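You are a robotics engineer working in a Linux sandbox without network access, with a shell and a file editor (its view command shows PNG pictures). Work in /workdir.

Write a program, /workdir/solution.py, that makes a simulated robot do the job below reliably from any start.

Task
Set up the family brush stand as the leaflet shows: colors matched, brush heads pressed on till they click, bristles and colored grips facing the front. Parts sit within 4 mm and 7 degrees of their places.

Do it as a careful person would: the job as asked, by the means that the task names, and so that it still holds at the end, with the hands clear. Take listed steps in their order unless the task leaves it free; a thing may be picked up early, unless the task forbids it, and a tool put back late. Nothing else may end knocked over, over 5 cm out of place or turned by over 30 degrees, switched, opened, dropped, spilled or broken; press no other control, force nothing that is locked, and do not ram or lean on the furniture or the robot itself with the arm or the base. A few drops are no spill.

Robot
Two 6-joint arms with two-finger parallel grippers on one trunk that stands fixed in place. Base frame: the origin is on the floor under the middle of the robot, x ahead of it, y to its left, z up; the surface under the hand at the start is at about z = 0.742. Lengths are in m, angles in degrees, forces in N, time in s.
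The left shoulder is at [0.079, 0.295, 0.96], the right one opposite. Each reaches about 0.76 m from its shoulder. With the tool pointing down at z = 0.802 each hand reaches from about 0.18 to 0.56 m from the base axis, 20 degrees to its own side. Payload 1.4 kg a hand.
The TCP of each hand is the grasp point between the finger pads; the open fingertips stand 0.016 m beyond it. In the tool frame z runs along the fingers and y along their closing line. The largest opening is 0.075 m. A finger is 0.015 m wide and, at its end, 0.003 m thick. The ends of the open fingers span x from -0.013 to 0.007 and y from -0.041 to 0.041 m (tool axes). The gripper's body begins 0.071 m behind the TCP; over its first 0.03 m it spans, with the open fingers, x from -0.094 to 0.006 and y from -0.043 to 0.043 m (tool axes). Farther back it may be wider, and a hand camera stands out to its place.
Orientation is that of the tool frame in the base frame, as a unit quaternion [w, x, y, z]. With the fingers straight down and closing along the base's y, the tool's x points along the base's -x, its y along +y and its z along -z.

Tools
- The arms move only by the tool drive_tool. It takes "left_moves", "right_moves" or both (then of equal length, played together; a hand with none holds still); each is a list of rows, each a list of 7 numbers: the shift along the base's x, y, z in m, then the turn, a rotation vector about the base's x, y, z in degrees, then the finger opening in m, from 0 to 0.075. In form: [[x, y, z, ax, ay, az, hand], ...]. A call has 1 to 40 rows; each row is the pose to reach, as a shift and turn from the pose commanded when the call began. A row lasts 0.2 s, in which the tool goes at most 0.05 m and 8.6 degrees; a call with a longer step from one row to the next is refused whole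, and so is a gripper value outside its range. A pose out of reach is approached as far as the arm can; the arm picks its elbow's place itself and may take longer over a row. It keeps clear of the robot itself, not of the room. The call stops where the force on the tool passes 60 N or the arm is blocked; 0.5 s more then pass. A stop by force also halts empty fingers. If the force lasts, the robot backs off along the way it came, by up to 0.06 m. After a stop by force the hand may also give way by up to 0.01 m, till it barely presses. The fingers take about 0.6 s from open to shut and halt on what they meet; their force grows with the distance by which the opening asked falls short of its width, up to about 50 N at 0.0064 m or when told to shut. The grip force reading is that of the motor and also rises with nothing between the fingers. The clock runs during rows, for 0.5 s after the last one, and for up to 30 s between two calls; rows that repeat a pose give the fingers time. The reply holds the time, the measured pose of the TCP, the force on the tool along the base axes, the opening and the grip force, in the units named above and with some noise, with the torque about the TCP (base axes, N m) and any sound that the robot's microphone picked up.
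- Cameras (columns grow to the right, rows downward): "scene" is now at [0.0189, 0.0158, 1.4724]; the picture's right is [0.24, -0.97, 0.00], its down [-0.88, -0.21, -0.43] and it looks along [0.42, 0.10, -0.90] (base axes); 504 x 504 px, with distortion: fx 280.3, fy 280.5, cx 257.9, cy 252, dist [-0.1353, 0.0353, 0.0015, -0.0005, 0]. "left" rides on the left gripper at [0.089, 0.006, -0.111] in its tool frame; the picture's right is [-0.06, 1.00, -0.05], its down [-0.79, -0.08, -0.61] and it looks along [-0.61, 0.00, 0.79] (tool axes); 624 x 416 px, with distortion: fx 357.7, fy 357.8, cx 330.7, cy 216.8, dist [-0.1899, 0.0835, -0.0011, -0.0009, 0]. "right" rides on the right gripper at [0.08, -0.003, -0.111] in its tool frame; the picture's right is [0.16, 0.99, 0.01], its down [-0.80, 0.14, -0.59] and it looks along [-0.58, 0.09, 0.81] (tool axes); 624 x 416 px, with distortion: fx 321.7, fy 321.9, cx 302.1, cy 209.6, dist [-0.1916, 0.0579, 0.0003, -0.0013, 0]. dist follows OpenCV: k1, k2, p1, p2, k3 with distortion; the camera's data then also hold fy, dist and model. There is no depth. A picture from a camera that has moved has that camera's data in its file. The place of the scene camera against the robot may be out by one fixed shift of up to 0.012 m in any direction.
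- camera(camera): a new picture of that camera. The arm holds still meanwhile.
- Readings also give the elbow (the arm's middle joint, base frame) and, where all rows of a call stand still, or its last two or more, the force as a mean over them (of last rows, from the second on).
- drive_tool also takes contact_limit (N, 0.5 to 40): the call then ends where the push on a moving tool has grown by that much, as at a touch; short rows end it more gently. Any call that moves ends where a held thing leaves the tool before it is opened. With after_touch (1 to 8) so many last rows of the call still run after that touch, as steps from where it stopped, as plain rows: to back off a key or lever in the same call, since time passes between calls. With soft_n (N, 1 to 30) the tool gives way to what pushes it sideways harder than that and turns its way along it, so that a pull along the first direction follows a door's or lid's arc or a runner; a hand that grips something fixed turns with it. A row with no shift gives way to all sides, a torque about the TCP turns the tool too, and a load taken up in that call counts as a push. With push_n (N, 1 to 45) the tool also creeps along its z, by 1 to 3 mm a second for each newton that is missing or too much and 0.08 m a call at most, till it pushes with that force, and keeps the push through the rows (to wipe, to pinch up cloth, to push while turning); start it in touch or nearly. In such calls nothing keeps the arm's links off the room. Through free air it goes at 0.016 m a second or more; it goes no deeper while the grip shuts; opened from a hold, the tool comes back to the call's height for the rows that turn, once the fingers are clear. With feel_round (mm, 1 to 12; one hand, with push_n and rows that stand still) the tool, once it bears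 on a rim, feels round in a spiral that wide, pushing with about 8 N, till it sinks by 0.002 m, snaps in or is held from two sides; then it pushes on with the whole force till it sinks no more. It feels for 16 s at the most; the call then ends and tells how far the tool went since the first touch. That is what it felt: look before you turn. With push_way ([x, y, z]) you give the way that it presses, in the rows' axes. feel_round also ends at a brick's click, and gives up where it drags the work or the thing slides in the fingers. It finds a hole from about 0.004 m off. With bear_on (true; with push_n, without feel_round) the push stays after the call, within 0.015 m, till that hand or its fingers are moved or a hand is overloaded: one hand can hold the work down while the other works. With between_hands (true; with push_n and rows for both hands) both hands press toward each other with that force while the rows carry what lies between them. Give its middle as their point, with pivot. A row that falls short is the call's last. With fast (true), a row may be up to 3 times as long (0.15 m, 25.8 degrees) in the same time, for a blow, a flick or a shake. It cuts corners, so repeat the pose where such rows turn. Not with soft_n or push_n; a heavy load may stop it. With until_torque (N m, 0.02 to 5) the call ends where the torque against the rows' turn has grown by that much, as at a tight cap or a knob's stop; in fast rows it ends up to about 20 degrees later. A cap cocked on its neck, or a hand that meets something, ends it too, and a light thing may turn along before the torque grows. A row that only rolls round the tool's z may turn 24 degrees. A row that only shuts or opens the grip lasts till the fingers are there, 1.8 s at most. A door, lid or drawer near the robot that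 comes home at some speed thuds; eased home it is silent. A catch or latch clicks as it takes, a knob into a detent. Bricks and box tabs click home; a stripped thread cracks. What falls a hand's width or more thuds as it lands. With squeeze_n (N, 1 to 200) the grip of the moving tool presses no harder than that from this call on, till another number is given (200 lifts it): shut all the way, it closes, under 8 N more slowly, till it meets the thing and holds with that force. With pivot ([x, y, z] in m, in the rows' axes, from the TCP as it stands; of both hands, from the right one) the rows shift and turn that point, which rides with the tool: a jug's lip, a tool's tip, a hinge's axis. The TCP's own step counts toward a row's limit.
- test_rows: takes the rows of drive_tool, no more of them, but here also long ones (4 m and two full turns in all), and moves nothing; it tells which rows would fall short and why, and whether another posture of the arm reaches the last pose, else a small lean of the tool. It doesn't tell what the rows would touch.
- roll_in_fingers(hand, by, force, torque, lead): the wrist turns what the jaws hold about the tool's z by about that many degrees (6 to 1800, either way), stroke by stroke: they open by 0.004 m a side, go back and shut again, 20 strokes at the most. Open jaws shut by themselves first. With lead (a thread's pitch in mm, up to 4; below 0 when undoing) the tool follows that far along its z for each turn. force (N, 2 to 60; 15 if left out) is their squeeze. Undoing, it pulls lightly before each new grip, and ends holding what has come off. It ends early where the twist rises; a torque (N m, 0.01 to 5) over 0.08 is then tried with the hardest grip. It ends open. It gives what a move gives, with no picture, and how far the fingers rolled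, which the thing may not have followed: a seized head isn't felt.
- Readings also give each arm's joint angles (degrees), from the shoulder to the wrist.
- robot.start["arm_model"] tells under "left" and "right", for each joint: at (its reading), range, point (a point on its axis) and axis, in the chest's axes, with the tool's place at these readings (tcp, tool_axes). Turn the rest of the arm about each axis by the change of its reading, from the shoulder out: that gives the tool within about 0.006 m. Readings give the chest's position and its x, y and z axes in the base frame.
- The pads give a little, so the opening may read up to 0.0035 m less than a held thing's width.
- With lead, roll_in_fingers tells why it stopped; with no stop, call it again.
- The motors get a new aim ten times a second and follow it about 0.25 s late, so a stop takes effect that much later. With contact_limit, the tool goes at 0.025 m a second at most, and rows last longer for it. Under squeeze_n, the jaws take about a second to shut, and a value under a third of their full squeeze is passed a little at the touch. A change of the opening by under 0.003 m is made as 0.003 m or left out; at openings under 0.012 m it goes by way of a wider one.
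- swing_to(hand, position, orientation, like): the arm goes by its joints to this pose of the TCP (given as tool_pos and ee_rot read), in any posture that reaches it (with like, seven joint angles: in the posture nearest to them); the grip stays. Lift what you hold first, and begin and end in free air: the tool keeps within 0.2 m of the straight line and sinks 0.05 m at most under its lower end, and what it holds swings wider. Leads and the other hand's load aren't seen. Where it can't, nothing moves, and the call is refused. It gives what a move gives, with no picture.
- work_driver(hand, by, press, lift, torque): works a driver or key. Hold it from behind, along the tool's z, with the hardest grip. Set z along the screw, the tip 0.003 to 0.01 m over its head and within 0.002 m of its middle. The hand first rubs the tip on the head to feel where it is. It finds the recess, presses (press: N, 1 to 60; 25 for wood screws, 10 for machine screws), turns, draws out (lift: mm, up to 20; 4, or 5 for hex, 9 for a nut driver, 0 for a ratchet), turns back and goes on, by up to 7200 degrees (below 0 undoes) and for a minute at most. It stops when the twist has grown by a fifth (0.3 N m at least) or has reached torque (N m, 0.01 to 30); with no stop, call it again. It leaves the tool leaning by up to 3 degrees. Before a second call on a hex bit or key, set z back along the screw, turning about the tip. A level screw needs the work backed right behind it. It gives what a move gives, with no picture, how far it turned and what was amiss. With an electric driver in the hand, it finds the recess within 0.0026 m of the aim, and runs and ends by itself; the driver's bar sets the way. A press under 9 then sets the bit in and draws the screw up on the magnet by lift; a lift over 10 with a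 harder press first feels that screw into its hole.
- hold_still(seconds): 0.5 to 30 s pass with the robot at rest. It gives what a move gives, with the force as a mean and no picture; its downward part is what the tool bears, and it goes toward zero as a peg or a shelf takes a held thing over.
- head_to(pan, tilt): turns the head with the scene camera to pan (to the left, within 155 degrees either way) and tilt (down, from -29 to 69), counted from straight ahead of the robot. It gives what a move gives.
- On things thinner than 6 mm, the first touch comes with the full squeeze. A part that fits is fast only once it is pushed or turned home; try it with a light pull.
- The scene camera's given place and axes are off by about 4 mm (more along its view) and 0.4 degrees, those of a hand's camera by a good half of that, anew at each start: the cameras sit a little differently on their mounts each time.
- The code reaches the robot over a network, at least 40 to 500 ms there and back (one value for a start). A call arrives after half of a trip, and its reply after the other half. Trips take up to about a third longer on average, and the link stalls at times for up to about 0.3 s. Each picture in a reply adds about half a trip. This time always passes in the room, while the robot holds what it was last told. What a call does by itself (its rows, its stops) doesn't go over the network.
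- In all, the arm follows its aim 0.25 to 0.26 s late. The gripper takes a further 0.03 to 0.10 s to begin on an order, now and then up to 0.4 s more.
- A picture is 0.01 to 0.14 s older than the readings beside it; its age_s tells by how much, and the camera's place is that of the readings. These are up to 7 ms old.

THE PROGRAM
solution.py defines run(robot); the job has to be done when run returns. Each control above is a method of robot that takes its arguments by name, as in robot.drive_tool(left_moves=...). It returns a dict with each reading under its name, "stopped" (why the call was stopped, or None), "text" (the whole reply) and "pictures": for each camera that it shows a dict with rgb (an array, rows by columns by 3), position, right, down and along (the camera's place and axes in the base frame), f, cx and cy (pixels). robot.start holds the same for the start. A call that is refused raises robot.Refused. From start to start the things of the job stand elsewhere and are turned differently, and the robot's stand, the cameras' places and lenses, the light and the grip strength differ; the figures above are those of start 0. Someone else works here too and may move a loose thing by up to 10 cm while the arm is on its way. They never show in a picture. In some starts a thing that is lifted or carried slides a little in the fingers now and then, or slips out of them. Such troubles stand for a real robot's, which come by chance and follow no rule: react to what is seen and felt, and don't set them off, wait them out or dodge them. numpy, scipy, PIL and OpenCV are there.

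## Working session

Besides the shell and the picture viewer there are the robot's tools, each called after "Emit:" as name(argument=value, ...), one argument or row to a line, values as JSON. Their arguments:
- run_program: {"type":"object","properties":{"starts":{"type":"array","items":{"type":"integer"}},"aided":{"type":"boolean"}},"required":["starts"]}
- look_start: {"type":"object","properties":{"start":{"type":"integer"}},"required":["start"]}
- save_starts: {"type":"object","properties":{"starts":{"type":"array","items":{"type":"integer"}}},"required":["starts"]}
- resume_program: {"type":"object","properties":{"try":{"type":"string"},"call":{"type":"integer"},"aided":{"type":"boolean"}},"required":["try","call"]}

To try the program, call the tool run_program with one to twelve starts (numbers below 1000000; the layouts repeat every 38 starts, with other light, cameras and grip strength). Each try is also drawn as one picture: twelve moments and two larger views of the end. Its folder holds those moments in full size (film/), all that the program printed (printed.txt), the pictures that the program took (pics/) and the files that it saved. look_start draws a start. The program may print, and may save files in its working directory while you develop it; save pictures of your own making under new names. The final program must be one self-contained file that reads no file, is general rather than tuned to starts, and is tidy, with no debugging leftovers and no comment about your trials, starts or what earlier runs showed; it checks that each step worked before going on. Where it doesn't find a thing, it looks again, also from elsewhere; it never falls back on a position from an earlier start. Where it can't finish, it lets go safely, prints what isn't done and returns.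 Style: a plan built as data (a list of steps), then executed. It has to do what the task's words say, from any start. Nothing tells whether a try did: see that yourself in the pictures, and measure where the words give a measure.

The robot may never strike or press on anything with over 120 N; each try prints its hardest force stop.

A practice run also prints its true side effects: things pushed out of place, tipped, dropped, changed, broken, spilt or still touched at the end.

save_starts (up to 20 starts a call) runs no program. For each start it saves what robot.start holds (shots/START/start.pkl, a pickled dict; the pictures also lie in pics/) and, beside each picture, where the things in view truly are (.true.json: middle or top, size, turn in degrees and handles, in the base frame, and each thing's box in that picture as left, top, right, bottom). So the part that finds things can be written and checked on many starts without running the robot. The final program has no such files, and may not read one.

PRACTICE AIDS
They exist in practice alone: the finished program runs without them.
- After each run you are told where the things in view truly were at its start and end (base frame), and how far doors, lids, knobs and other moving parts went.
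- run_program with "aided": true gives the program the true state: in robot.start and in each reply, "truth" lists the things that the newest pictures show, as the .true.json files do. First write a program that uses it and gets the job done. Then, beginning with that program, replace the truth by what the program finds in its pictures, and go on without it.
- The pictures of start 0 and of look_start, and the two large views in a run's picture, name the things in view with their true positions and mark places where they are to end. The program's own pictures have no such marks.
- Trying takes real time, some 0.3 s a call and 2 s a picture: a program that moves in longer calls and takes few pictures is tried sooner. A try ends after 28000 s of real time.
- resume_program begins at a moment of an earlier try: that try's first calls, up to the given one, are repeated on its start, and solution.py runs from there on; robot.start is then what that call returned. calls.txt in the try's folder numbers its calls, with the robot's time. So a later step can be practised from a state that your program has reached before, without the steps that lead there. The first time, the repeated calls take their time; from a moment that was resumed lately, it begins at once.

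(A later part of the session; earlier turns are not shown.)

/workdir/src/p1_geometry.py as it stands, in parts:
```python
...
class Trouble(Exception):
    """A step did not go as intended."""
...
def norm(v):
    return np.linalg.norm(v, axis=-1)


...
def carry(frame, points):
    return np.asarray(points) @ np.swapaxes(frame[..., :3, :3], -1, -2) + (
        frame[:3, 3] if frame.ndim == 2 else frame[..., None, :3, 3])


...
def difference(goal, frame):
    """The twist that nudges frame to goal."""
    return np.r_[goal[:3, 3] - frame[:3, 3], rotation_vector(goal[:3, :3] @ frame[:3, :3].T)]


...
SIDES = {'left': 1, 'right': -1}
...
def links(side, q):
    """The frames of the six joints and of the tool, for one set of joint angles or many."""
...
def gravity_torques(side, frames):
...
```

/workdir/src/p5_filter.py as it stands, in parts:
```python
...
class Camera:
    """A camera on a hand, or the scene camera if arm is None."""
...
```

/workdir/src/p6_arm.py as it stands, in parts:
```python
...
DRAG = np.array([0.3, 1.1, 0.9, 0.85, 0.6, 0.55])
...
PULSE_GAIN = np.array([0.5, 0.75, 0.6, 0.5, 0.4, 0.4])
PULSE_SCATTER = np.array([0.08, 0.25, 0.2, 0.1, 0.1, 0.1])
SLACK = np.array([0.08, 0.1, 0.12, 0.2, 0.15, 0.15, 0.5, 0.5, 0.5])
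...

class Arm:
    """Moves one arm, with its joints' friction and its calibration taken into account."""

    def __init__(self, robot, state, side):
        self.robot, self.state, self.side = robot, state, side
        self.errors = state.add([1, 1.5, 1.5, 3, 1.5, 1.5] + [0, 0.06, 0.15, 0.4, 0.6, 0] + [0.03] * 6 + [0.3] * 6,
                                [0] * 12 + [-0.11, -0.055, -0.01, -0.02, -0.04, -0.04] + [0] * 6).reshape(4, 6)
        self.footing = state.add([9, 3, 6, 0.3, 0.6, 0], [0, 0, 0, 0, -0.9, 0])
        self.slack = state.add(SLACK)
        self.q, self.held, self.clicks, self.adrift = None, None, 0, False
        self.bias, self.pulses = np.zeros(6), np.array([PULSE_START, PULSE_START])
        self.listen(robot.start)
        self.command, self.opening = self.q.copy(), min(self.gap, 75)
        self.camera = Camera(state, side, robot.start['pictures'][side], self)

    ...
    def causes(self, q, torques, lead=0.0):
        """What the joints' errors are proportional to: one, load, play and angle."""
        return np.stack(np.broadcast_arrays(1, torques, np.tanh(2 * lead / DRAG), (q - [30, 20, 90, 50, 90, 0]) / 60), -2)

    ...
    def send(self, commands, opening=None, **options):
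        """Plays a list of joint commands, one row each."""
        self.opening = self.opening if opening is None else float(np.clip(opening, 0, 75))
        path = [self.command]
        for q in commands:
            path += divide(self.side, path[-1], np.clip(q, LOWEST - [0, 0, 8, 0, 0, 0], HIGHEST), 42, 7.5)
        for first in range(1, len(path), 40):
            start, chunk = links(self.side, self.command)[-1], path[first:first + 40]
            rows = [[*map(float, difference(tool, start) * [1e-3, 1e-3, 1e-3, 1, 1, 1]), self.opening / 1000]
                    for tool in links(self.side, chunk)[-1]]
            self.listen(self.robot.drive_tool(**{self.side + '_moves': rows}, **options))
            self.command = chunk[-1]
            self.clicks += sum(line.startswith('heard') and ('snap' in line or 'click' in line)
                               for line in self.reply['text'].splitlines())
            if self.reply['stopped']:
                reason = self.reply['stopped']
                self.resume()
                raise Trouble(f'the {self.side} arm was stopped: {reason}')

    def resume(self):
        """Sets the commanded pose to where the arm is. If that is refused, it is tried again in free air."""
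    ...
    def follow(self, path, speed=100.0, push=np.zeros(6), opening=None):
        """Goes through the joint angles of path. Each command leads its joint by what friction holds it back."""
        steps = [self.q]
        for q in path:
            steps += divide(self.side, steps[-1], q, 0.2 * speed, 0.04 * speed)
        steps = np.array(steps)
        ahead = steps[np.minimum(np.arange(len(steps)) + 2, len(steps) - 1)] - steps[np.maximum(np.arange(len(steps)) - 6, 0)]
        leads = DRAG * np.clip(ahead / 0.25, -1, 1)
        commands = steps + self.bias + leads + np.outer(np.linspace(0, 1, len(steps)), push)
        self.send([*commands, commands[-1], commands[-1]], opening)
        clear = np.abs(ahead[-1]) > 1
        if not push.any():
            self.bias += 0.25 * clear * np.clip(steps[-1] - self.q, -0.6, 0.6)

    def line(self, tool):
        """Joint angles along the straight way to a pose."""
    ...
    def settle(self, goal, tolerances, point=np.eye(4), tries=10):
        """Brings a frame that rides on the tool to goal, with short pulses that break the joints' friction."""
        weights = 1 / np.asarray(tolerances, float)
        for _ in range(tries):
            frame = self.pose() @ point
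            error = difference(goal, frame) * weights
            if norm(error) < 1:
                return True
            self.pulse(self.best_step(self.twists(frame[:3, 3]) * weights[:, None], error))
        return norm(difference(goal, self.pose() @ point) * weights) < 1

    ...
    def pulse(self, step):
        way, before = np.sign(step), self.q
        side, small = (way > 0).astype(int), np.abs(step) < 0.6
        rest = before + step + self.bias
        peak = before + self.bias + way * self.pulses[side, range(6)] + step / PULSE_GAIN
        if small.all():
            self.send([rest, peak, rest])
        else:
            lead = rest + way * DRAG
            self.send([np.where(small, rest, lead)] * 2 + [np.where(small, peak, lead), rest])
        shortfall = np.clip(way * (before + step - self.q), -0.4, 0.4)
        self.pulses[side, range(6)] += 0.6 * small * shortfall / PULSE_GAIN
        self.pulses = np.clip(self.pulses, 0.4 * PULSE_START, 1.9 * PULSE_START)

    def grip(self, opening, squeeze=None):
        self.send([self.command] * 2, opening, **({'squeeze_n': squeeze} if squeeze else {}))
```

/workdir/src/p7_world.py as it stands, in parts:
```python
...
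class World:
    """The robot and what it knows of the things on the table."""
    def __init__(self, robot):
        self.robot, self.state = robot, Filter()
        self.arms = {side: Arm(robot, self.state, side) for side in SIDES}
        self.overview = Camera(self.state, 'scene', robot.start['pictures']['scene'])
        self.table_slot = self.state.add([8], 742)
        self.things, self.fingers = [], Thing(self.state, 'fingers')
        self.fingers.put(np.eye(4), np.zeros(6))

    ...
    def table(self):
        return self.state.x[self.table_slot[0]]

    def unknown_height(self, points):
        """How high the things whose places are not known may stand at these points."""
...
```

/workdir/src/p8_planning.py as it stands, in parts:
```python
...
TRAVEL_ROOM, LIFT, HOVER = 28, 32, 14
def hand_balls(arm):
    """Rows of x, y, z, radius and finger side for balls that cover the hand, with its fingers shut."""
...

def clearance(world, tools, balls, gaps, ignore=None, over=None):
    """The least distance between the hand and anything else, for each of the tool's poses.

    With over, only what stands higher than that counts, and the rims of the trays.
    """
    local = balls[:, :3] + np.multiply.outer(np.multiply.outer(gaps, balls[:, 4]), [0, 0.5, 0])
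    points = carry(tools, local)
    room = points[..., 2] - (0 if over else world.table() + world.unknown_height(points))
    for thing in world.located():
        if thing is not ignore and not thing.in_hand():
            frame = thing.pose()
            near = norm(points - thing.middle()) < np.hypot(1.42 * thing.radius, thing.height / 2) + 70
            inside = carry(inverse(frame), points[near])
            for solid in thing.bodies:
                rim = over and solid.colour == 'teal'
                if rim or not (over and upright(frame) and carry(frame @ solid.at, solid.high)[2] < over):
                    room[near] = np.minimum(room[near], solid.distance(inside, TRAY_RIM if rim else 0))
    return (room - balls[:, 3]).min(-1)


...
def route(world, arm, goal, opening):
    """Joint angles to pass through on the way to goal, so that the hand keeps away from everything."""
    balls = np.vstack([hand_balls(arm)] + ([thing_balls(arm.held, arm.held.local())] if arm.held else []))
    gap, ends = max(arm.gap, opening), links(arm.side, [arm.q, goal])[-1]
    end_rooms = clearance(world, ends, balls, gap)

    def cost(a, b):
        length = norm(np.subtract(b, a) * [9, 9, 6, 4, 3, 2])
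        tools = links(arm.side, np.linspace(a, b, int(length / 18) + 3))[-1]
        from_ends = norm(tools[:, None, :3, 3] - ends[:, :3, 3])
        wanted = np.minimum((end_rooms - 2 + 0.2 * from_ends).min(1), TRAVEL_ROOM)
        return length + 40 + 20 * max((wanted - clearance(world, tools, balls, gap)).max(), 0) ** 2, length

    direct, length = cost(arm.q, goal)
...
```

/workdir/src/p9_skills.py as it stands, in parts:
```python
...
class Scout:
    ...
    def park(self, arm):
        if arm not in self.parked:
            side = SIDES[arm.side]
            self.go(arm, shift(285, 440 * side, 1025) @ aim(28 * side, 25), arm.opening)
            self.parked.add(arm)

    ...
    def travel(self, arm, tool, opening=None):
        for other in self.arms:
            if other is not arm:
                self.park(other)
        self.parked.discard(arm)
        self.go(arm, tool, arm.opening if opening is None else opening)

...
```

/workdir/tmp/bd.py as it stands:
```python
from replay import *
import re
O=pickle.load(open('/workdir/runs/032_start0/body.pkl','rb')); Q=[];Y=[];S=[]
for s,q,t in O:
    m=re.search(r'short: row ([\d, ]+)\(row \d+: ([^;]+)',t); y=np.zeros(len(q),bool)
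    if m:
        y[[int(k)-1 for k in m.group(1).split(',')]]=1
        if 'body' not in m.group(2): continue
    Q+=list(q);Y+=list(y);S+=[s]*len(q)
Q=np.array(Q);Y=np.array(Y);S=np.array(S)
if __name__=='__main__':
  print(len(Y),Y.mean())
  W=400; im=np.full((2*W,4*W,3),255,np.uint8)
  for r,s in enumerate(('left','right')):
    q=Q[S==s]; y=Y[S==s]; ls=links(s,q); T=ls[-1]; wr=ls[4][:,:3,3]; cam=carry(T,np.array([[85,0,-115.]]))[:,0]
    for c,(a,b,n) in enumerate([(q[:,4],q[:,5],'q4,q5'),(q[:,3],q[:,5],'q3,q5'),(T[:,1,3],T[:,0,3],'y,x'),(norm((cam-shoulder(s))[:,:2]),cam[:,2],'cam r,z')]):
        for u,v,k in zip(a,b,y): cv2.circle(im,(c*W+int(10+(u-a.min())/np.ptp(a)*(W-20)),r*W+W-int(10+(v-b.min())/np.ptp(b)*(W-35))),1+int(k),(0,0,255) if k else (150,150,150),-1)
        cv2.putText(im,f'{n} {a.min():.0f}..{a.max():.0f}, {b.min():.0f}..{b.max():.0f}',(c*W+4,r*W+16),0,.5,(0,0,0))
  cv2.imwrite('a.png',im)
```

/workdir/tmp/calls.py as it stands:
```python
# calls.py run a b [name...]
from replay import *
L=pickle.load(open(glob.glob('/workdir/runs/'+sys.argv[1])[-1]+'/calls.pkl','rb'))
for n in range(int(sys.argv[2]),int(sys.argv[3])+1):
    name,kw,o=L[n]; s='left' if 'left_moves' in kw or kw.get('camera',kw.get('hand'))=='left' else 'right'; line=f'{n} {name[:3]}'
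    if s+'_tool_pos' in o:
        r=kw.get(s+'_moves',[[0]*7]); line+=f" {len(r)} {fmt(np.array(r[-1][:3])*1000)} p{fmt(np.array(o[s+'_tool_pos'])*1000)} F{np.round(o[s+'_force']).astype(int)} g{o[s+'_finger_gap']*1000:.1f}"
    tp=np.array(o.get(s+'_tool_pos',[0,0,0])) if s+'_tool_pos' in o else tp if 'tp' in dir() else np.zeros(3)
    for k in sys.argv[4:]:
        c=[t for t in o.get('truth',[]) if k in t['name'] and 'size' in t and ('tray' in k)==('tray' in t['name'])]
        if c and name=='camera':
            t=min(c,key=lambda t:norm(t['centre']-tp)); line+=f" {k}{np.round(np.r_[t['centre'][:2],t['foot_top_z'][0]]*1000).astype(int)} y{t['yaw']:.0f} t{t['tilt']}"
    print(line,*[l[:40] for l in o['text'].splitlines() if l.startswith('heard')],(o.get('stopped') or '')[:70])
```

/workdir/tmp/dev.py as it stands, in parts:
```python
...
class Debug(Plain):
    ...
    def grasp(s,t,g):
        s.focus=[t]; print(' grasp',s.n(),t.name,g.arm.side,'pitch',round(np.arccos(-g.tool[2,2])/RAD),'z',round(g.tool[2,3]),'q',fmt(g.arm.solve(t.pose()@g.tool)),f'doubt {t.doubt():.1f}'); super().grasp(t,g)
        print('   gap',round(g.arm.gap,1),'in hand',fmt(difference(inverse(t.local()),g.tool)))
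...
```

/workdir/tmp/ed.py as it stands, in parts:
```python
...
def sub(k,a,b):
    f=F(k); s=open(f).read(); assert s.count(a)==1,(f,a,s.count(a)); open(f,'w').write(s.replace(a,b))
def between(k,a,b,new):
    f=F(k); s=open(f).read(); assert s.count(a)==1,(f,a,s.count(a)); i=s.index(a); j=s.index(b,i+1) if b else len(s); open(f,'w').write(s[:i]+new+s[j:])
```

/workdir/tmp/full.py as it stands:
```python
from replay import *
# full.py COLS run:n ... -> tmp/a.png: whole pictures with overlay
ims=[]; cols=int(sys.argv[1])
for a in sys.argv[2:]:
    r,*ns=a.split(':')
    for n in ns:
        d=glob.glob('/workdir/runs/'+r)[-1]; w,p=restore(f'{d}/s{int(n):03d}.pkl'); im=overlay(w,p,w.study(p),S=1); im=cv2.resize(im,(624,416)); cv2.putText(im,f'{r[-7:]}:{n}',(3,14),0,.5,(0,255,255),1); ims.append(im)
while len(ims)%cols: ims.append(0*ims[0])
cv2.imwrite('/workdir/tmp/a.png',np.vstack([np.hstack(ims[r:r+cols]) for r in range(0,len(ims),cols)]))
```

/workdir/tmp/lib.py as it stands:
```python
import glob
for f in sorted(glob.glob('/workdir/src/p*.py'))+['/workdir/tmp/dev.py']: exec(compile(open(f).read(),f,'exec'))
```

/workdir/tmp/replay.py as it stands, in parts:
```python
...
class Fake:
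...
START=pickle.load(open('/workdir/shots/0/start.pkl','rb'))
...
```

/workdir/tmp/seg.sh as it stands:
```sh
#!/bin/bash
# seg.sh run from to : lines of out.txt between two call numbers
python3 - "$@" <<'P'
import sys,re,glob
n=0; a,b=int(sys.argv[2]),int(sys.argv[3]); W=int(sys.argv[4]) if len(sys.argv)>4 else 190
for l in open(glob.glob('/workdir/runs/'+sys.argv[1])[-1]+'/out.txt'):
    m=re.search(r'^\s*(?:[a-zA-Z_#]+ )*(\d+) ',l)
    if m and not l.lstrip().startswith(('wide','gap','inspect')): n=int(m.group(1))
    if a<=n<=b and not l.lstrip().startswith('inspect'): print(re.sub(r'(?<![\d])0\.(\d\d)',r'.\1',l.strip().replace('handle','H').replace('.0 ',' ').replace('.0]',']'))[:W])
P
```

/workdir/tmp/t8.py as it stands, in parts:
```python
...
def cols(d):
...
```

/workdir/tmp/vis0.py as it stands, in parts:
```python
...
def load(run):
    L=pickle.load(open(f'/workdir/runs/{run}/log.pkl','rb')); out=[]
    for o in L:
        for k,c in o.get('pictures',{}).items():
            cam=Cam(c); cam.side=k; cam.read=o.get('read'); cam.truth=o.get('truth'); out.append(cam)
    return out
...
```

View /workdir/tmp/a.png

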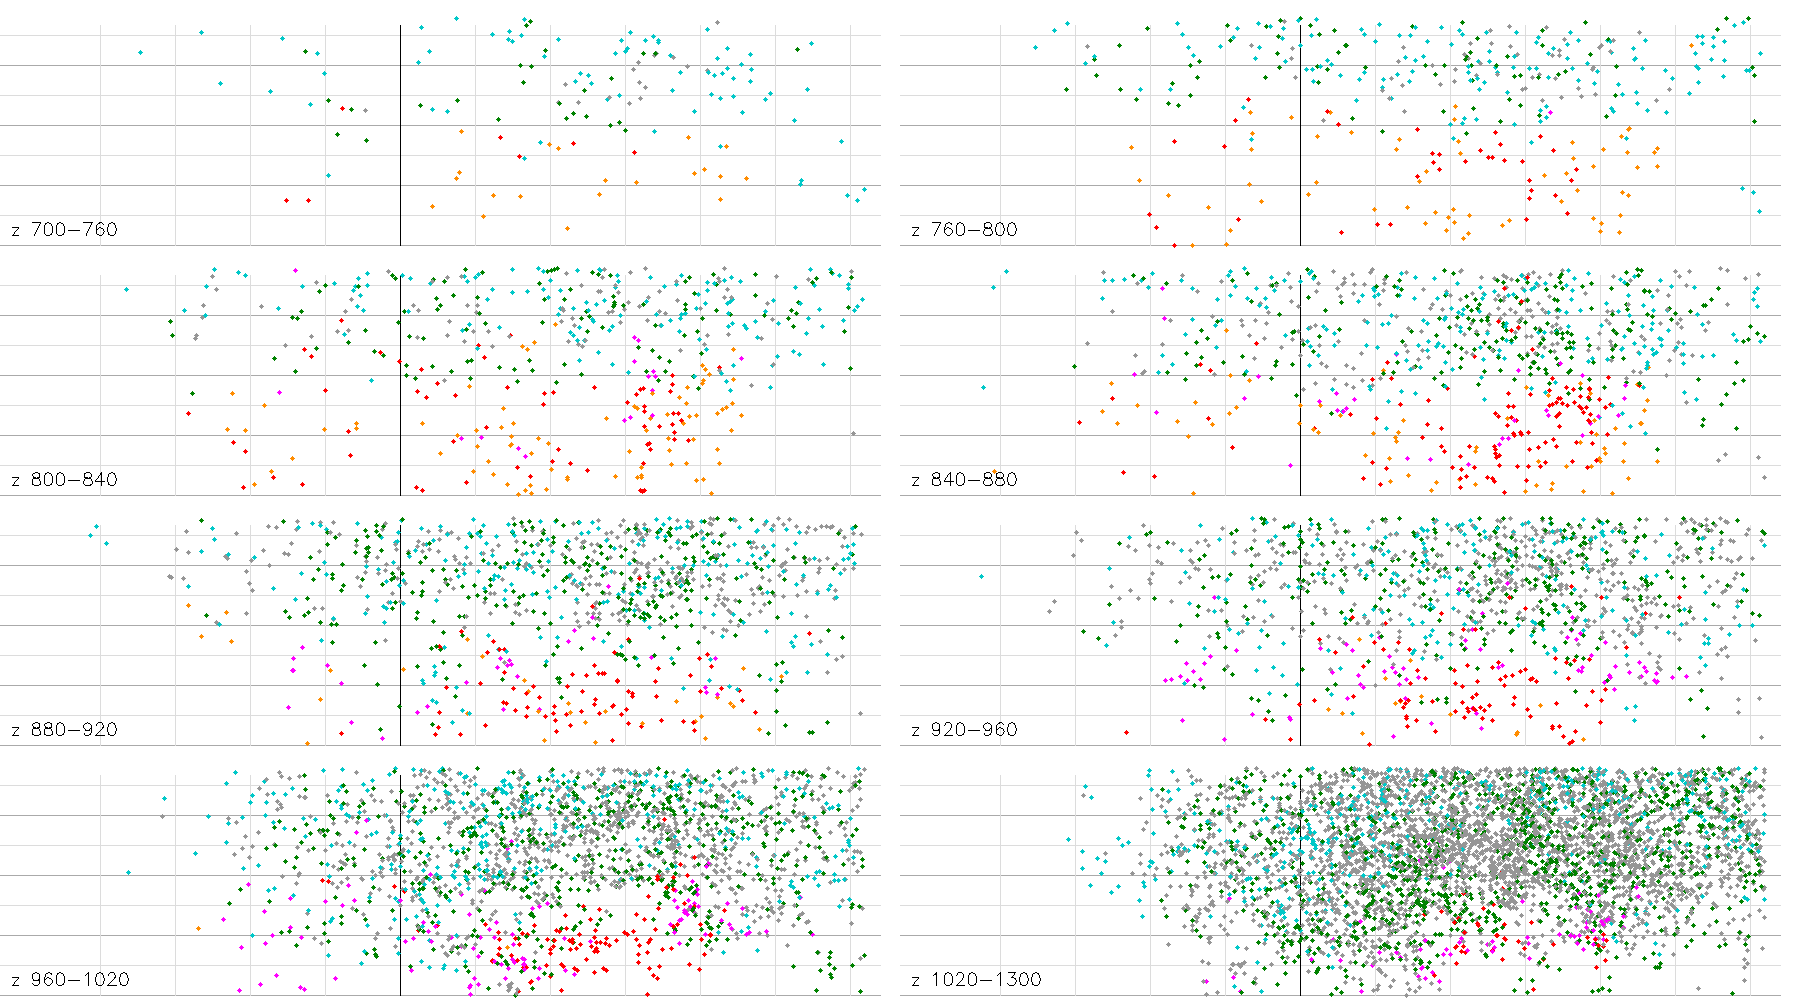

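```bash
cd /workdir/tmp && cat > bd3.py <<'E'
from bd import *
from scipy.optimize import minimize
w=World(Fake([(0,0,START)])); B=hand_balls(w.arms['left']); P=np.zeros((len(Q),len(B),3))
def pts(s,q):
    B=hand_balls(w.arms[s]); return carry(links(s,q)[-1],B[:,:3]+np.outer(B[:,4],[0,37,0]))
for s in SIDES: P[S==s]=pts(s,Q[S==s])
def room(p,P=P):
    x,y,z=P[...,0],abs(P[...,1]),P[...,2]
    def out(*d): d=np.stack(d,-1); return norm(np.maximum(d,0))+np.minimum(d.max(-1),0)
    a=out(x-p[0],y-p[1],z-p[2])-B[:,3]; b=out(np.hypot(x-60,y-300)-p[3],z-p[4])-B[:,3]
    return np.minimum(a.min(-1),b.min(-1))
def loss(p):
    r=np.clip(room(p)/6,-30,30); pr=0.01+0.98/(1+np.exp(r)); return -np.mean(np.where(Y,np.log(pr),np.log(1-pr)))
p=minimize(loss,[180,480,850,80,1000],method='Nelder-Mead',options=dict(maxfev=260)).x; print(p,loss(p)); r=room(p)
for a,b in zip([-99,-30,-20,-10,0,10,20,30,50,80],[-30,-20,-10,0,10,20,30,50,80,999]): k=(r>a)&(r<=b); print(a,b,k.sum(),Y[k].mean().round(2))
first=Y&~np.roll(Y,1)&(np.arange(len(Y))%25>0)
for k in np.nonzero(first&(r>12))[0][:40]: print(S[k][0],Q[k].round(),round(r[k]),links(S[k],Q[k])[-1][:3,3].round(),P[k,-4].round())
for q in ([-26.7,-0.6,162.6,-20.7,66.8,-30.1],[66.7,60.8,62.,49.9,123.1,91.4],[54.5,19.2,128.0,26.7,134.1,81.5],[7.4,-17.8,153.9,23.8,94.7,18.5],[35.3,15.1,140.8,15.7,107.8,75.9]): print(room(p,pts('right',q)),pts('right',q)[-4].round())
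E
python3 bd3.py
```

```text
[ 170.32  436.92  869.77   68.93 1027.66] 0.1929862689935355
-99 -30 687 1.0
-30 -20 130 0.97
-20 -10 136 0.79
-10 0 157 0.5
0 10 163 0.39
10 20 135 0.24
20 30 134 0.11
30 50 317 0.14
50 80 462 0.08
80 999 3607 0.02
l [101.  13. 117. -35. 145.  19.] 22 [  95. -197. 1048.] [  -3. -125.  964.]
r [ 90.  27.  57.  82. 144. -77.] 133 [ 217.  103. 1146.] [ 173.   54. 1271.]
r [ 73.  29.  61.  74. 128. -79.] 159 [ 320.   75. 1073.] [ 300.   29. 1205.]
l [101. -16. 135.  12. 151.  44.] 65 [ 129.  -26. 1005.] [  9.  46. 955.]
r [-62.  13. 134.  41.  55.  60.] 13 [ 272. -427.  861.] [ 253. -410. 1000.]
r [-102.   38.  117.   42.   71.  103.] 97 [  91. -604.  761.] [ 119. -664.  886.]
r [ 21. -19. 132.  81. 130.  18.] 18 [ 181. -358.  976.] [  92. -294. 1066.]
r [ 12.  56. 124.  64. 144. -97.] 29 [ 269. -421.  801.] [ 382. -351.  848.]
l [ 98.  27.  79.   5. 154. -20.] 40 [ 149. -216. 1099.] [  75.  -98. 1049.]
l [80. 11. 82. 73. 52. 79.] 135 [ -14.  -73. 1090.] [ -24.  -18. 1227.]
r [101.  -9. 137. -24. 136.   7.] 80 [ 102.  102. 1033.] [ 34.  -5. 970.]
r [  65.   84.   51.  -25.   75. -103.] 86 [370. 363. 780.] [434. 248. 831.]
r [ 60.  90.  32. -36.  81. -90.] 145 [460. 355. 889.] [496. 218. 887.]
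-7.290658008948185 [ 183. -407.  826.]
0.7853876234696031 [191. 202. 821.]
-6.017249971830182 [184. -33. 836.]
-0.00327625880200344 [ 138. -257.  914.]
2.010667298919003 [192. -83. 851.]
```

```bash
cd /workdir/tmp && cat > fr4.py <<'E'
from replay import *
D=pickle.load(open('moves.pkl','rb'))
def drag(t): return np.array([0.3,0.3,0.3,0.72,0.68,0.6])+np.array([0,0.105,0.125,0.2,0,0])*abs(t)
def sag(t): return np.array([0,-0.02,-0.04,0,0,0])*t
W,H=300,300
im=np.full((H*3,W*6,3),255,np.uint8); cols=[(0,0,255),(255,0,0),(0,160,0),(0,160,255),(255,0,255),(0,0,0)]
for c,k in enumerate(D):
  for s in D[k]:
    if k[9:]+s[0] in('26r','37l'): continue
    for m in D[k][s]:
        C=m['C']; d=drag(m['tq']); g=sag(m['tq'])
        if m['stop'] or norm(m['F'])>4: continue
        for j in range(6):
            mv=m['q'][j]-m['q0'][j]
            if len(C) in(3,4) and abs(C[0,j]-C[-1,j])<0.02 and abs(C[-2,j]-C[-1,j])>0.1:
                way=np.sign(C[-2,j]-C[-1,j]); x=way*(C[-2,j]-m['q0'][j]-g[j]); 
                cv2.circle(im,(j*W+int(x*60),int(H-40-way*mv*180)),1,cols[c],-1)
                cv2.circle(im,(j*W+int((x-d[j])*60)+60,int(2*H-40-way*mv*180)),1,cols[c],-1)
            elif len(C)==4 and abs(C[0,j]-C[2,j])<0.02 and abs(C[-2,j]-C[-1,j])>0.1:
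                way=np.sign(C[-2,j]-C[-1,j]); x=way*(C[-2,j]-m['q0'][j]-g[j])
                cv2.circle(im,(j*W+int((x-d[j])*60)+60,int(3*H-40-way*mv*60)),1,cols[c],-1)
for j in range(6):
    for r in range(3):
        cv2.line(im,(j*W,r*H+H-40),(j*W+W-10,r*H+H-40),(180,180,180))
        for x in range(5): cv2.line(im,(j*W+x*60,r*H+10),(j*W+x*60,r*H+H-10),(200,200,200) if x else (0,0,0))
cv2.imwrite('a.png',im)
E
python3 fr4.py
```

```text
(no output)
```

View /workdir/tmp/a.png

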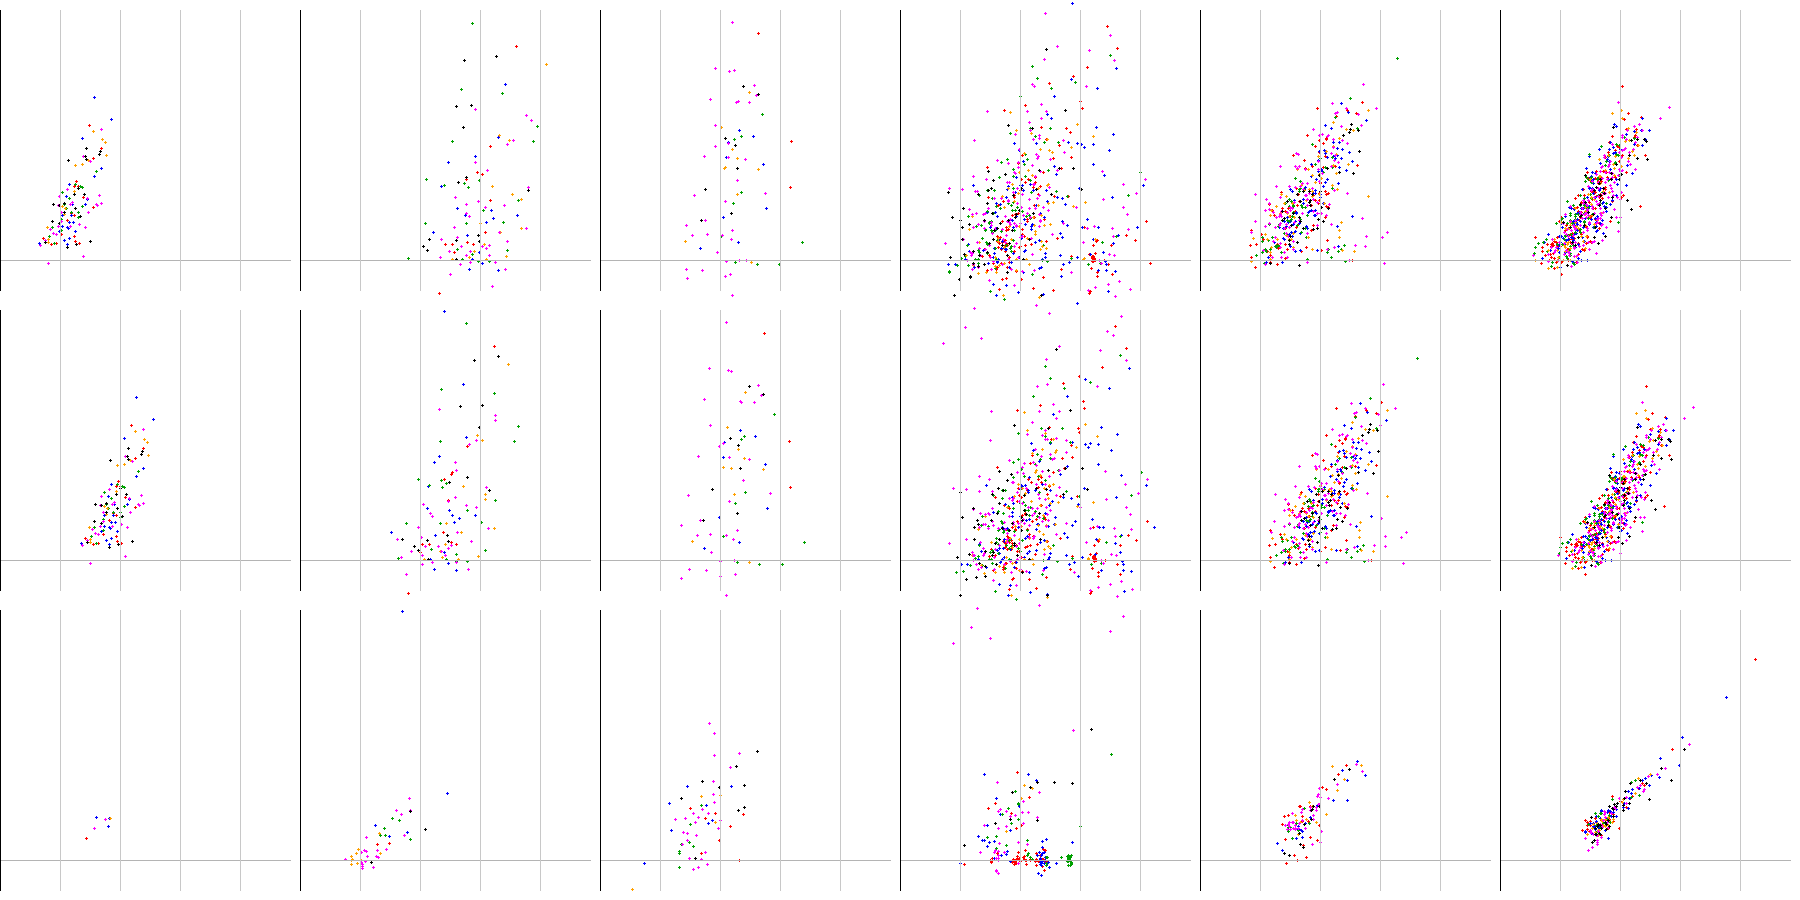

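```bash
cd /workdir/tmp && python3 fr3.py 37l 37r | grep -A22 "37 l" | cut -c1-80 | grep -v start4; python3 fr3.py 37r | grep -A22 "37 r" | cut -c1-80 | tail -9; cat > fr5.py <<'E'
from replay import *
D=pickle.load(open('moves.pkl','rb'))
def drag(t): return np.array([0.3,0.3,0.3,0.72,0.68,0.6])+np.array([0,0.105,0.125,0.2,0,0])*abs(t)
def sag(t): return np.array([0,-0.02,-0.04,0,0,0])*t
R=[]
for k in D:
  for s in D[k]:
    if k[9:]+s[0] in('26r',): continue
    for m in D[k][s]:
        C=m['C']
        if len(C)<6 or m['stop'] or norm(C[-1]-C[-3])>1e-3 or norm(m['F'])>3: continue
        v=(C[-3]-C[-5])/2; T=links(s,C[[-3,-5]])[-1]; sp=norm(difference(*T)[:3])/0.4
        for j in range(6):
            if abs(v[j])>0.1 and (m['q'][j]-m['q0'][j])*np.sign(v[j])>0.3: R.append((j,abs(v[j]),sp,np.sign(v[j])*(C[-1,j]-m['q'][j]-sag(m['tq'])[j])-drag(m['tq'])[j]))
R=np.array(R)
for lo,hi in((0,45),(45,400)):
  for j in range(6):
    print('speed',lo,'j',j,end=': ')
    for a,b in((.1,.3),(.3,.7),(.7,1.5),(1.5,3),(3,20)):
        r=R[(R[:,0]==j)&(R[:,1]>a)&(R[:,1]<=b)&(R[:,2]>lo)&(R[:,2]<=hi),3]
        print(f'{len(r):4d} {np.median(r):5.2f}±{1.5*np.median(abs(r-np.median(r))):.2f}' if len(r)>4 else ' '*15,end=' |')
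    print()
E
python3 fr5.py
```

```text
start37 l off [-2.1 -0.8 -1.8  0.2  0.2 -0.1] fr [0.39 0.19 0.   0.72 0.74 0.52]
      [ 1 17] [-0.6 -1.5 -1.9  0.2  0.4  0.1] 0.18
      [ 17 131] [-1.   0.3 -0.8  0.2 -0.   0. ] 0.13
      [131 189] [-0.5 -1.2 -0.2  0.2 -0.2  0.2] 0.21
      [189 221] [-0.2  0.  -1.3 -0.1  0.  -0.1] 0.16
      [221 334] [-1.   0.6 -0.9 -0.  -0.1  0.1] 0.17
      [334 780] [-4.  -1.8 -4.   0.1  0.5 -0.1] 0.25
      [780 800] [-5.5 -3.  -2.5  0.6  0.7 -0.3] 0.11
      [800 824] [-5.9 -3.4 -2.6  0.4  0.7 -0.2] 0.13
      [826 846] [-6.  -3.1 -3.2  0.4  0.8 -0.2] 0.12
      [846 846] [-6.8 -4.  -1.9  0.7  0.6 -0. ] 0.02
start37 r off [ 0.  -0.   0.1  0.  -0.   0.1] fr [0.28 0.35 0.11 0.82 0.68 0.63]
      [ 2 30] [ 0.3 -0.6  0.1  0.  -0.   0.1] 0.09
      [30 88] [ 0.4  0.3  0.3 -0.2 -0.1  0. ] 0.12
      [ 88 280] [ 0.9 -0.6  0.9  0.  -0.2  0.1] 0.13
      [294 360] [ 0.5 -0.2 -0.3  0.2  0.   0.2] 0.1
      [360 398] [ 0.4 -0.4 -0.3  0.1  0.1  0. ] 0.14
      [400 467] [ 0.3  1.3 -0.2 -0.  -0.1  0. ] 0.13
      [467 495] [-0.2  0.1 -0.   0.   0.1  0.1] 0.09
      [505 528] [ 0.2 -0.2  1.2 -0.1 -0.2  0.1] 0.1
      [528 569] [ 0.  -0.2  0.6  0.1 -0.   0.1] 0.13
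      [569 601] [ 0.   0.4  0.6 -0.   0.  -0. ] 0.09
      [601 637] [-0.1 -0.4  0.7  0.1 -0.1  0. ] 0.15
      [601 637] [-0.1 -0.4  0.7  0.1 -0.1  0. ] 0.15
      [639 681] [-0.8  0.3  0.2 -0.1  0.1  0.1] 0.08
      [681 743] [ 0.5 -1.1 -0.2  0.1 -0.   0.1] 0.11
      [762 823] [ 0.4 -0.4 -0.3 -0.  -0.1  0. ] 0.17
      [823 853] [ 0.5 -0.4 -0.2 -0.1 -0.1  0.2] 0.08
start4 l off [ 0.7 -0.1  0.  -0.  -0.1 -0.1] fr [0.26 0.48 1.   0.52 0.68 0.59] 
start4 r off [-0.   0.  -0.5  0.1 -0.  -0. ] fr [ 0.2   0.4  -0.02  0.76  0.65  
start6 l off [-0.3 -0.5 -0.2 -0.  -0.1  0.1] fr [0.33 0.32 0.1  0.63 0.75 0.71] 
start6 r off [-0.5  0.3  0.2 -0.  -0.2 -0. ] fr [0.31 0.06 0.34 0.83 0.59 0.67] 
speed 0 j 0:  116  0.06±0.10 |  67  0.05±0.11 |  30  0.09±0.13 |  12 -0.04±0.21 |                |
speed 0 j 1:   65 -0.04±0.25 | 163  0.09±0.24 | 218  0.09±0.20 |  14  0.09±0.14 |                |
speed 0 j 2:  140  0.01±0.36 | 173  0.05±0.35 | 118  0.02±0.31 |  29  0.05±0.16 |   9  0.21±0.39 |
speed 0 j 3:   49 -0.03±0.41 | 181  0.07±0.35 | 216 -0.05±0.39 |  36  0.02±0.30 |  15  0.15±0.21 |
speed 0 j 4:   71 -0.05±0.20 |  28  0.03±0.21 |  23  0.10±0.20 |  27  0.25±0.31 |  22  0.14±0.32 |
speed 0 j 5:  109 -0.06±0.18 |  37 -0.09±0.16 |  19 -0.06±0.20 |  13  0.01±0.24 |  71  0.11±0.20 |
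speed 45 j 0:   15  0.07±0.11 |  28  0.14±0.16 |  53  0.03±0.16 | 126 -0.08±0.19 | 119  0.06±0.31 |
speed 45 j 1:   17 -0.11±0.30 |  25 -0.01±0.27 |  39 -0.04±0.26 | 128 -0.06±0.24 | 116 -0.10±0.32 |
speed 45 j 2:   15 -0.31±0.60 |  35 -0.12±0.36 |  67  0.02±0.35 | 113  0.01±0.29 | 113  0.10±0.32 |
speed 45 j 3:   22 -0.19±0.11 |  48  0.04±0.22 |  84 -0.07±0.23 |  95  0.06±0.26 |  96  0.15±0.30 |
speed 45 j 4:   53 -0.10±0.19 |  67 -0.09±0.24 |  79  0.01±0.16 |  87  0.12±0.25 |  32  0.12±0.29 |
speed 45 j 5:   37 -0.07±0.14 |  55 -0.02±0.16 |  45  0.01±0.20 |  53  0.02±0.21 | 157  0.12±0.20 |
```

```bash
cd /workdir && cp -r src src_v4 && cat tmp/ed.py && cat > tmp/e.py <<'E'
from ed import *
between('p6','DRAG = ','PULSE_SCATTER','''DRAG = np.array([0.33, 0.33, 0.32, 0.72, 0.7, 0.58])
LOAD_DRAG = np.array([0, 0.105, 0.125, 0.2, 0, 0])
PULSE_START = np.array([0.35, 0.9, 0.55, 0.45, 0.3, 0.25])
PULSE_GAIN = np.array([0.6, 0.75, 0.6, 0.5, 0.45, 0.42])
''')
sub('p6','''class Arm:
''','''def drag(torques):
    """How far friction holds each joint back under these loads."""
    return DRAG + LOAD_DRAG * np.abs(torques)


class Arm:
''')
sub('p6','''        self.q, self.held, self.clicks, self.adrift = None, None, 0, False
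        self.bias, self.pulses = np.zeros(6), np.array([PULSE_START, PULSE_START])''','''        self.q, self.held, self.other, self.clicks, self.adrift = None, None, None, 0, False
        self.bias, self.pulses = np.array([0, -0.2, -0.2, 0, 0, 0]), np.array([PULSE_START, PULSE_START])''')
sub('p6','''        return np.stack(np.broadcast_arrays(1, torques, np.tanh(2 * lead / DRAG), (q - [30, 20, 90, 50, 90, 0]) / 60), -2)''',
'''        play, angles = np.tanh(2.2 * lead / drag(torques)), (q - [30, 20, 90, 50, 90, 0]) / 60
        return np.stack(np.broadcast_arrays(1, torques, play, angles), -2)''')
sub('p6','''            if self.reply['stopped']:
                reason = self.reply['stopped']
                self.resume()
                raise Trouble(f'the {self.side} arm was stopped: {reason}')
''','''            stop = self.reply['stopped']
            if stop:
                self.other.command = self.other.q.copy()
            if stop or 'out of reach' in self.reply['text']:
                self.resume()
                raise Trouble(f'the {self.side} arm ' + (f'was {stop}' if stop else 'fell short'))
''')
sub('p6','''        leads = DRAG * np.clip(ahead / 0.25, -1, 1)''','''        leads = drag(gravity_torques(self.side, links(self.side, steps))) * np.clip(ahead / 0.25, -1, 1)''')
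sub('p6','self.bias += 0.25 * clear','self.bias += 0.15 * clear')
between('p6','        rest = before + step + self.bias','    def grip(','''        rest = before + step + self.bias
        lead = rest + way * drag(self.torques)
        peak = lead + way * self.pulses[side, range(6)] + step / PULSE_GAIN - step
        self.send([np.where(small, rest, lead)] * (1 if small.all() else 2) + [np.where(small, peak, lead), rest])
        shortfall = np.clip(way * (before + step - self.q), -0.4, 0.4)
        self.pulses[side, range(6)] += 0.5 * small * shortfall / PULSE_GAIN
        self.pulses = np.clip(self.pulses, PULSE_START - 0.5, PULSE_START + 0.8)

''')
sub('p6','''        weights = 1 / np.asarray(tolerances, float)
''','''        weights, self.pulses = 1 / np.asarray(tolerances, float), (self.pulses + PULSE_START) / 2
''')
sub('p7','''        self.overview = Camera(''','''        self.arms['left'].other, self.arms['right'].other = self.arms['right'], self.arms['left']
        self.overview = Camera(''')
sub('p9','''        for other in self.arms:
            if other is not arm:
                self.park(other)
''','''        self.park(arm.other)
''')
sub('p8','''def clearance(''','''def trunk_distance(points):
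    """How far the points are from the robot's trunk and from its shoulders."""
    x, y, z = points[..., 0], np.abs(points[..., 1]), points[..., 2]
    trunk = np.maximum(np.maximum(x - 173, y - 440), z - 870)
    return np.minimum(trunk, np.maximum(np.hypot(x - 60, y - 300) - 75, z - 1030))


def clearance(''')
sub('p8','''    room = points[..., 2] - (0 if over else world.table() + world.unknown_height(points))
''','''    room = points[..., 2] - (0 if over else world.table() + world.unknown_height(points))
    room = np.minimum(room, trunk_distance(points))
''')
sub('p8','''    gap, ends = max(arm.gap, opening), links(arm.side, [arm.q, goal])[-1]
    end_rooms = clearance(world, ends, balls, gap)
''','''    gaps = np.linspace(opening, arm.gap, 3 if abs(arm.gap - opening) > 5 and not arm.held else 1)
    gaps, ends = np.maximum(gaps, arm.gap * bool(arm.held))[:, None], links(arm.side, [arm.q, goal])[-1]
    end_rooms = clearance(world, ends, balls, gaps)
''')
E
echo; tmp/seg.sh '031_*26' 565 640 150;  tmp/seg.sh '031_*26' 862 935 190
```

```text
import glob
def F(k): return glob.glob(f'/workdir/src/p{k}_*.py')[0] if not str(k).endswith('.py') else '/workdir/'+k
def sub(k,a,b):
    f=F(k); s=open(f).read(); assert s.count(a)==1,(f,a,s.count(a)); open(f,'w').write(s.replace(a,b))
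def between(k,a,b,new):
    f=F(k); s=open(f).read(); assert s.count(a)==1,(f,a,s.count(a)); i=s.index(a); j=s.index(b,i+1) if b else len(s); open(f,'w').write(s[:i]+new+s[j:])

567 l blueH(124,.72,.88,1) [3 -3.1 5 -2.1]
569 l blueH(126,.74,.97,0) [2.9 -2.9 5 -2.1]
571 l blueH(90,.80,1.06,0) [2.9 -2.9 5 -2.2]
574 l bluering!(135,.72,.53,10) blueH(76,.72,1.06,2) [2.8 -3.8 4.7 -2.1]
gap 27.4 in hand [-1.1 -0 -0.5 1 -0.5 -0.1]
576 l blueH(37,.70,.50,3) [3 -3.1 5.1 -2.6]
580 l blueH(37,.70,.68,2) [2.8 -2.9 5.2 -2.4]
582 l blueH(36,.47,.66,1) [3.5 -2.9 5.1 -2.5]
586 l blueH(105,.78,.80,1) [2.7 -2.9 5.7 -2.4]
589 r blueH(319,.81,1.36,3) [3 -3 5 -0.1]
twist 589 blue H -2.2
grasp 589 blue H left pitch 20 z 103 q [33.5 35 84.6 45.4 92.7 6.6] doubt 0.7
592 l blueH(110,.82,.95,1) [2.9 -3.1 5 -0.5]
594 l blueH(109,.78,1.11,0) [2.9 -3 5 -0.7]
596 l blueH(65,.68,.60,0) [2.9 -3 5 -0.7]
599 l bluering!(78,.81,.51,0) blueH(27,.52,.58,2) [2.2 -2.4 5.6 -0.8]
gap 27.1 in hand [0.4 -0 -0.2 -0 0.6 -0.1]
wide blue H .59,3->.93 [1.1 2.5 5.9 -4.7 1.7 -0.9]
601 l blueH(30,.47,.46,12) [0.7 -1.4 3.8 1.1]
610 l bluering!(103,.39,.33,11) greenring!(55,.35,.55,0) blueH(35,.57,.57,9) [-0.3 -1.7 3.8 -0.2]
619 l bluering!(98,.38,.36,4) greenring!(55,.42,.54,0) blueH!(28,.21,.45,1) [-0.1 -1.9 3.9 0.5]
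wide blue H .58,5->1.02 [-2.4 -27 22.6 -6.6 0.5 0.3]
629 l bluering!(99,.40,.31,5) blueH(19,.42,.60,15) [-6.5 3.6 -31.1 -0.7]
633 l blueH(41,.85,1.02,27) [-17.4 8.8 -31.7 -0.9]
grasp 633 blue H left pitch 65 z 100 q [34.9 30.1 150.2 -67.1 94.7 2.7] doubt 1.5
635 l blueH(38,.66,1.43,1) [-17.2 8.4 -32.7 -0.8]
637 l  [-17.2 8.4 -32.7 -0.8]
639 l  [-17.2 8.4 -32.7 -0.8]
864 r head(62,.95,.80,6) -
gap 13.7 in hand [0.7 0.3 0.6 1.1 1.5 0.2]
866 r head(61,.93,.86,0) -
insert 866 head ending 0,0
869 r pinkH!(92,.14,.00,3) pinkring!(85,.12,-.01,1) head(61,.82,.51,0) - - est[-2.2 4.2 39.1 0 0.4 0.3]
871 r pinkH!(120,.12,-.02,5) pinkring!(87,.22,.05,3) head(61,.89,.49,0) - - est[-2 4.2 22.7 -0.2 0.6 0.2]
878 r pinkH!(115,.17,-.09,0) pinkring!(89,.12,.02,1) head(62,.79,.52,0) - - est[0.7 -0.3 25.4 -1 -0.5 -0.5]
880 r pinkH!(115,.15,-.03,4) pinkring!(88,.15,.02,0) head(61,.87,.66,1) - - est[0.3 -0.2 25.3 -1.2 -0.4 0]
TROUBLE 880 the pink H is not where it was ['work_on', 'advance', 'insert', 'insert']
stand_on 881 head [335 130 745.8]
883 r pinkH!(93,.31,.61,1) head(61,.93,.56,0) - - est[-42.1 57.9 -137.9 0.5 0.3 -38.2]
885 r pinkH!(52,.44,.61,8) head(61,.92,.50,0) - - est[-38.5 61.2 -161.1 1.7 -0.3 -38.7]
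894 r pinkH!(15,.27,.11,2) head(61,.89,.39,0) - - est[-42.3 54 -167.2 0.5 0 -39.2]
BLOCKED 896 head 4.2 for -0.5
900 r pinkH!(107,.26,.33,6) head!(119,.74,.98,33) - - est[-41.2 53.5 -160 0.1 0 -39.5]
903 l pinkH!(193,.15,.09,1) head(113,.79,1.23,20) -
905 l pinkH!(233,.18,.20,3) head(106,.84,1.13,13) -
907 l pinkH!(194,.36,.57,16) head(109,.71,1.00,1) -
grasp 907 head left pitch 35 z 21 q [23.4 23.3 139.3 -5.1 68.7 -33.9] doubt 0.9
909 l head(138,.82,1.07,6) -
911 l head(160,.70,.73,4) -
913 l head(174,.78,.39,5) -
916 l head(98,.72,.46,7) -
gap 13.4 in hand [-0.2 -0.1 -0.1 1.5 0.8 -0]
918 l head(96,.82,.76,1) -
insert 918 head ending 0,0
920 l pinkH!(138,.12,.18,0) pinkring!(90,.17,.09,0) head(98,.80,.59,0) - - est[-1.8 -1 32.3 -0.3 0.1 -0.2]
922 l pinkH!(141,.14,.20,2) pinkring!(94,.17,.09,0) head(96,.81,.72,1) - - est[-0.9 -1.3 24.5 -0.3 0.1 -0.2]
925 l pinkH!(141,.17,.21,1) pinkring!(94,.18,.09,0) head(97,.81,.72,0) - - est[0.6 1 24.9 0.1 -0.6 0.2]
928 l pinkH!(141,.15,.20,1) pinkring!(95,.18,.09,0) head(96,.82,.69,0) - - est[0.2 0.4 24.9 -0.1 -0.6 0.1]
TROUBLE 928 the pink H is not where it was ['work_on', 'advance', 'insert', 'insert']
stand_on 929 head [425 175 745.8]
931 l pinkH!(56,.25,.48,30) head(95,.84,.66,0) - - est[47.8 100.7 -138 -0.1 -0.3 51.3]
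933 l head(95,.83,.55,0) - - est[48.9 99.9 -163.8 -0.2 -0.7 51.2]
```

```bash
cd /workdir && sed -i "s/('p\([0-9a]\)'/('\1'/" tmp/e.py && python3 - <<'E'
s=open('/workdir/tmp/e.py').read()
i=s.index("sub('8','''    gap, ends")
s=s[:i]+'''between('8',"    gap, ends = max(","    direct, length",\'\'\'    ends = links(arm.side, [arm.q, goal])[-1]

    def rooms(tools):
        """The fingers take the first part of the way to change their gap."""
        room, early = clearance(world, tools, balls, opening), norm(tools[:, :3, 3] - ends[0, :3, 3]) < 90
        if early.any() and abs(arm.gap - opening) > 3:
            room[early] = np.minimum(room[early], clearance(world, tools[early], balls, arm.gap))
        return room

    def cost(a, b):
        length = norm(np.subtract(b, a) * [9, 9, 6, 4, 3, 2])
        tools = links(arm.side, np.linspace(a, b, int(length / 18) + 3))[-1]
        from_ends = norm(tools[:, None, :3, 3] - ends[:, :3, 3])
        wanted = np.minimum((end_rooms - 2 + 0.2 * from_ends).min(1), TRAVEL_ROOM)
        return length + 40 + 20 * max((wanted - rooms(tools)).max(), 0) ** 2, length

    opening = arm.gap if arm.held else opening
    end_rooms = rooms(ends)
\'\'\')
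sub('9','for back in (0.4 * grasp.back, 0):','for back in (0.4 * grasp.back, 2):')
'''
open('/workdir/tmp/e.py','w').write(s)
E
cd tmp && python3 e.py && python3 calls.py '031_*26' 556 935 'brush stand' 'pink toothbrush' | grep "stand" | awk '{k=$0; sub(/^[0-9]+ /,"",k); if(k!=p) print; p=k}' | head -30; python3 full.py 3 031_start26:574:576:601:869:880:905
```

```text
556 cam brush stand[471  21 741] y-30 t0 pink toothbrush[375  79 765] y-30 t0 
647 cam brush stand[471  21 741] y-30 t0 pink toothbrush[375  79 765] y-29 t0 
649 cam brush stand[471  21 741] y-30 t0 pink toothbrush[373  81 791] y-29 t1 
651 cam brush stand[471  21 741] y-30 t0 pink toothbrush[453 160 807] y-20 t8 
653 cam brush stand[471  21 741] y-30 t0 pink toothbrush[455 158 783] y-20 t8 
662 cam brush stand[471  21 741] y-30 t0 pink toothbrush[458 157 783] y-20 t7 
664 cam brush stand[471  21 741] y-30 t0 pink toothbrush[459 157 785] y-20 t6 
666 cam brush stand[471  21 741] y-30 t0 pink toothbrush[457 157 776] y-20 t7 
```

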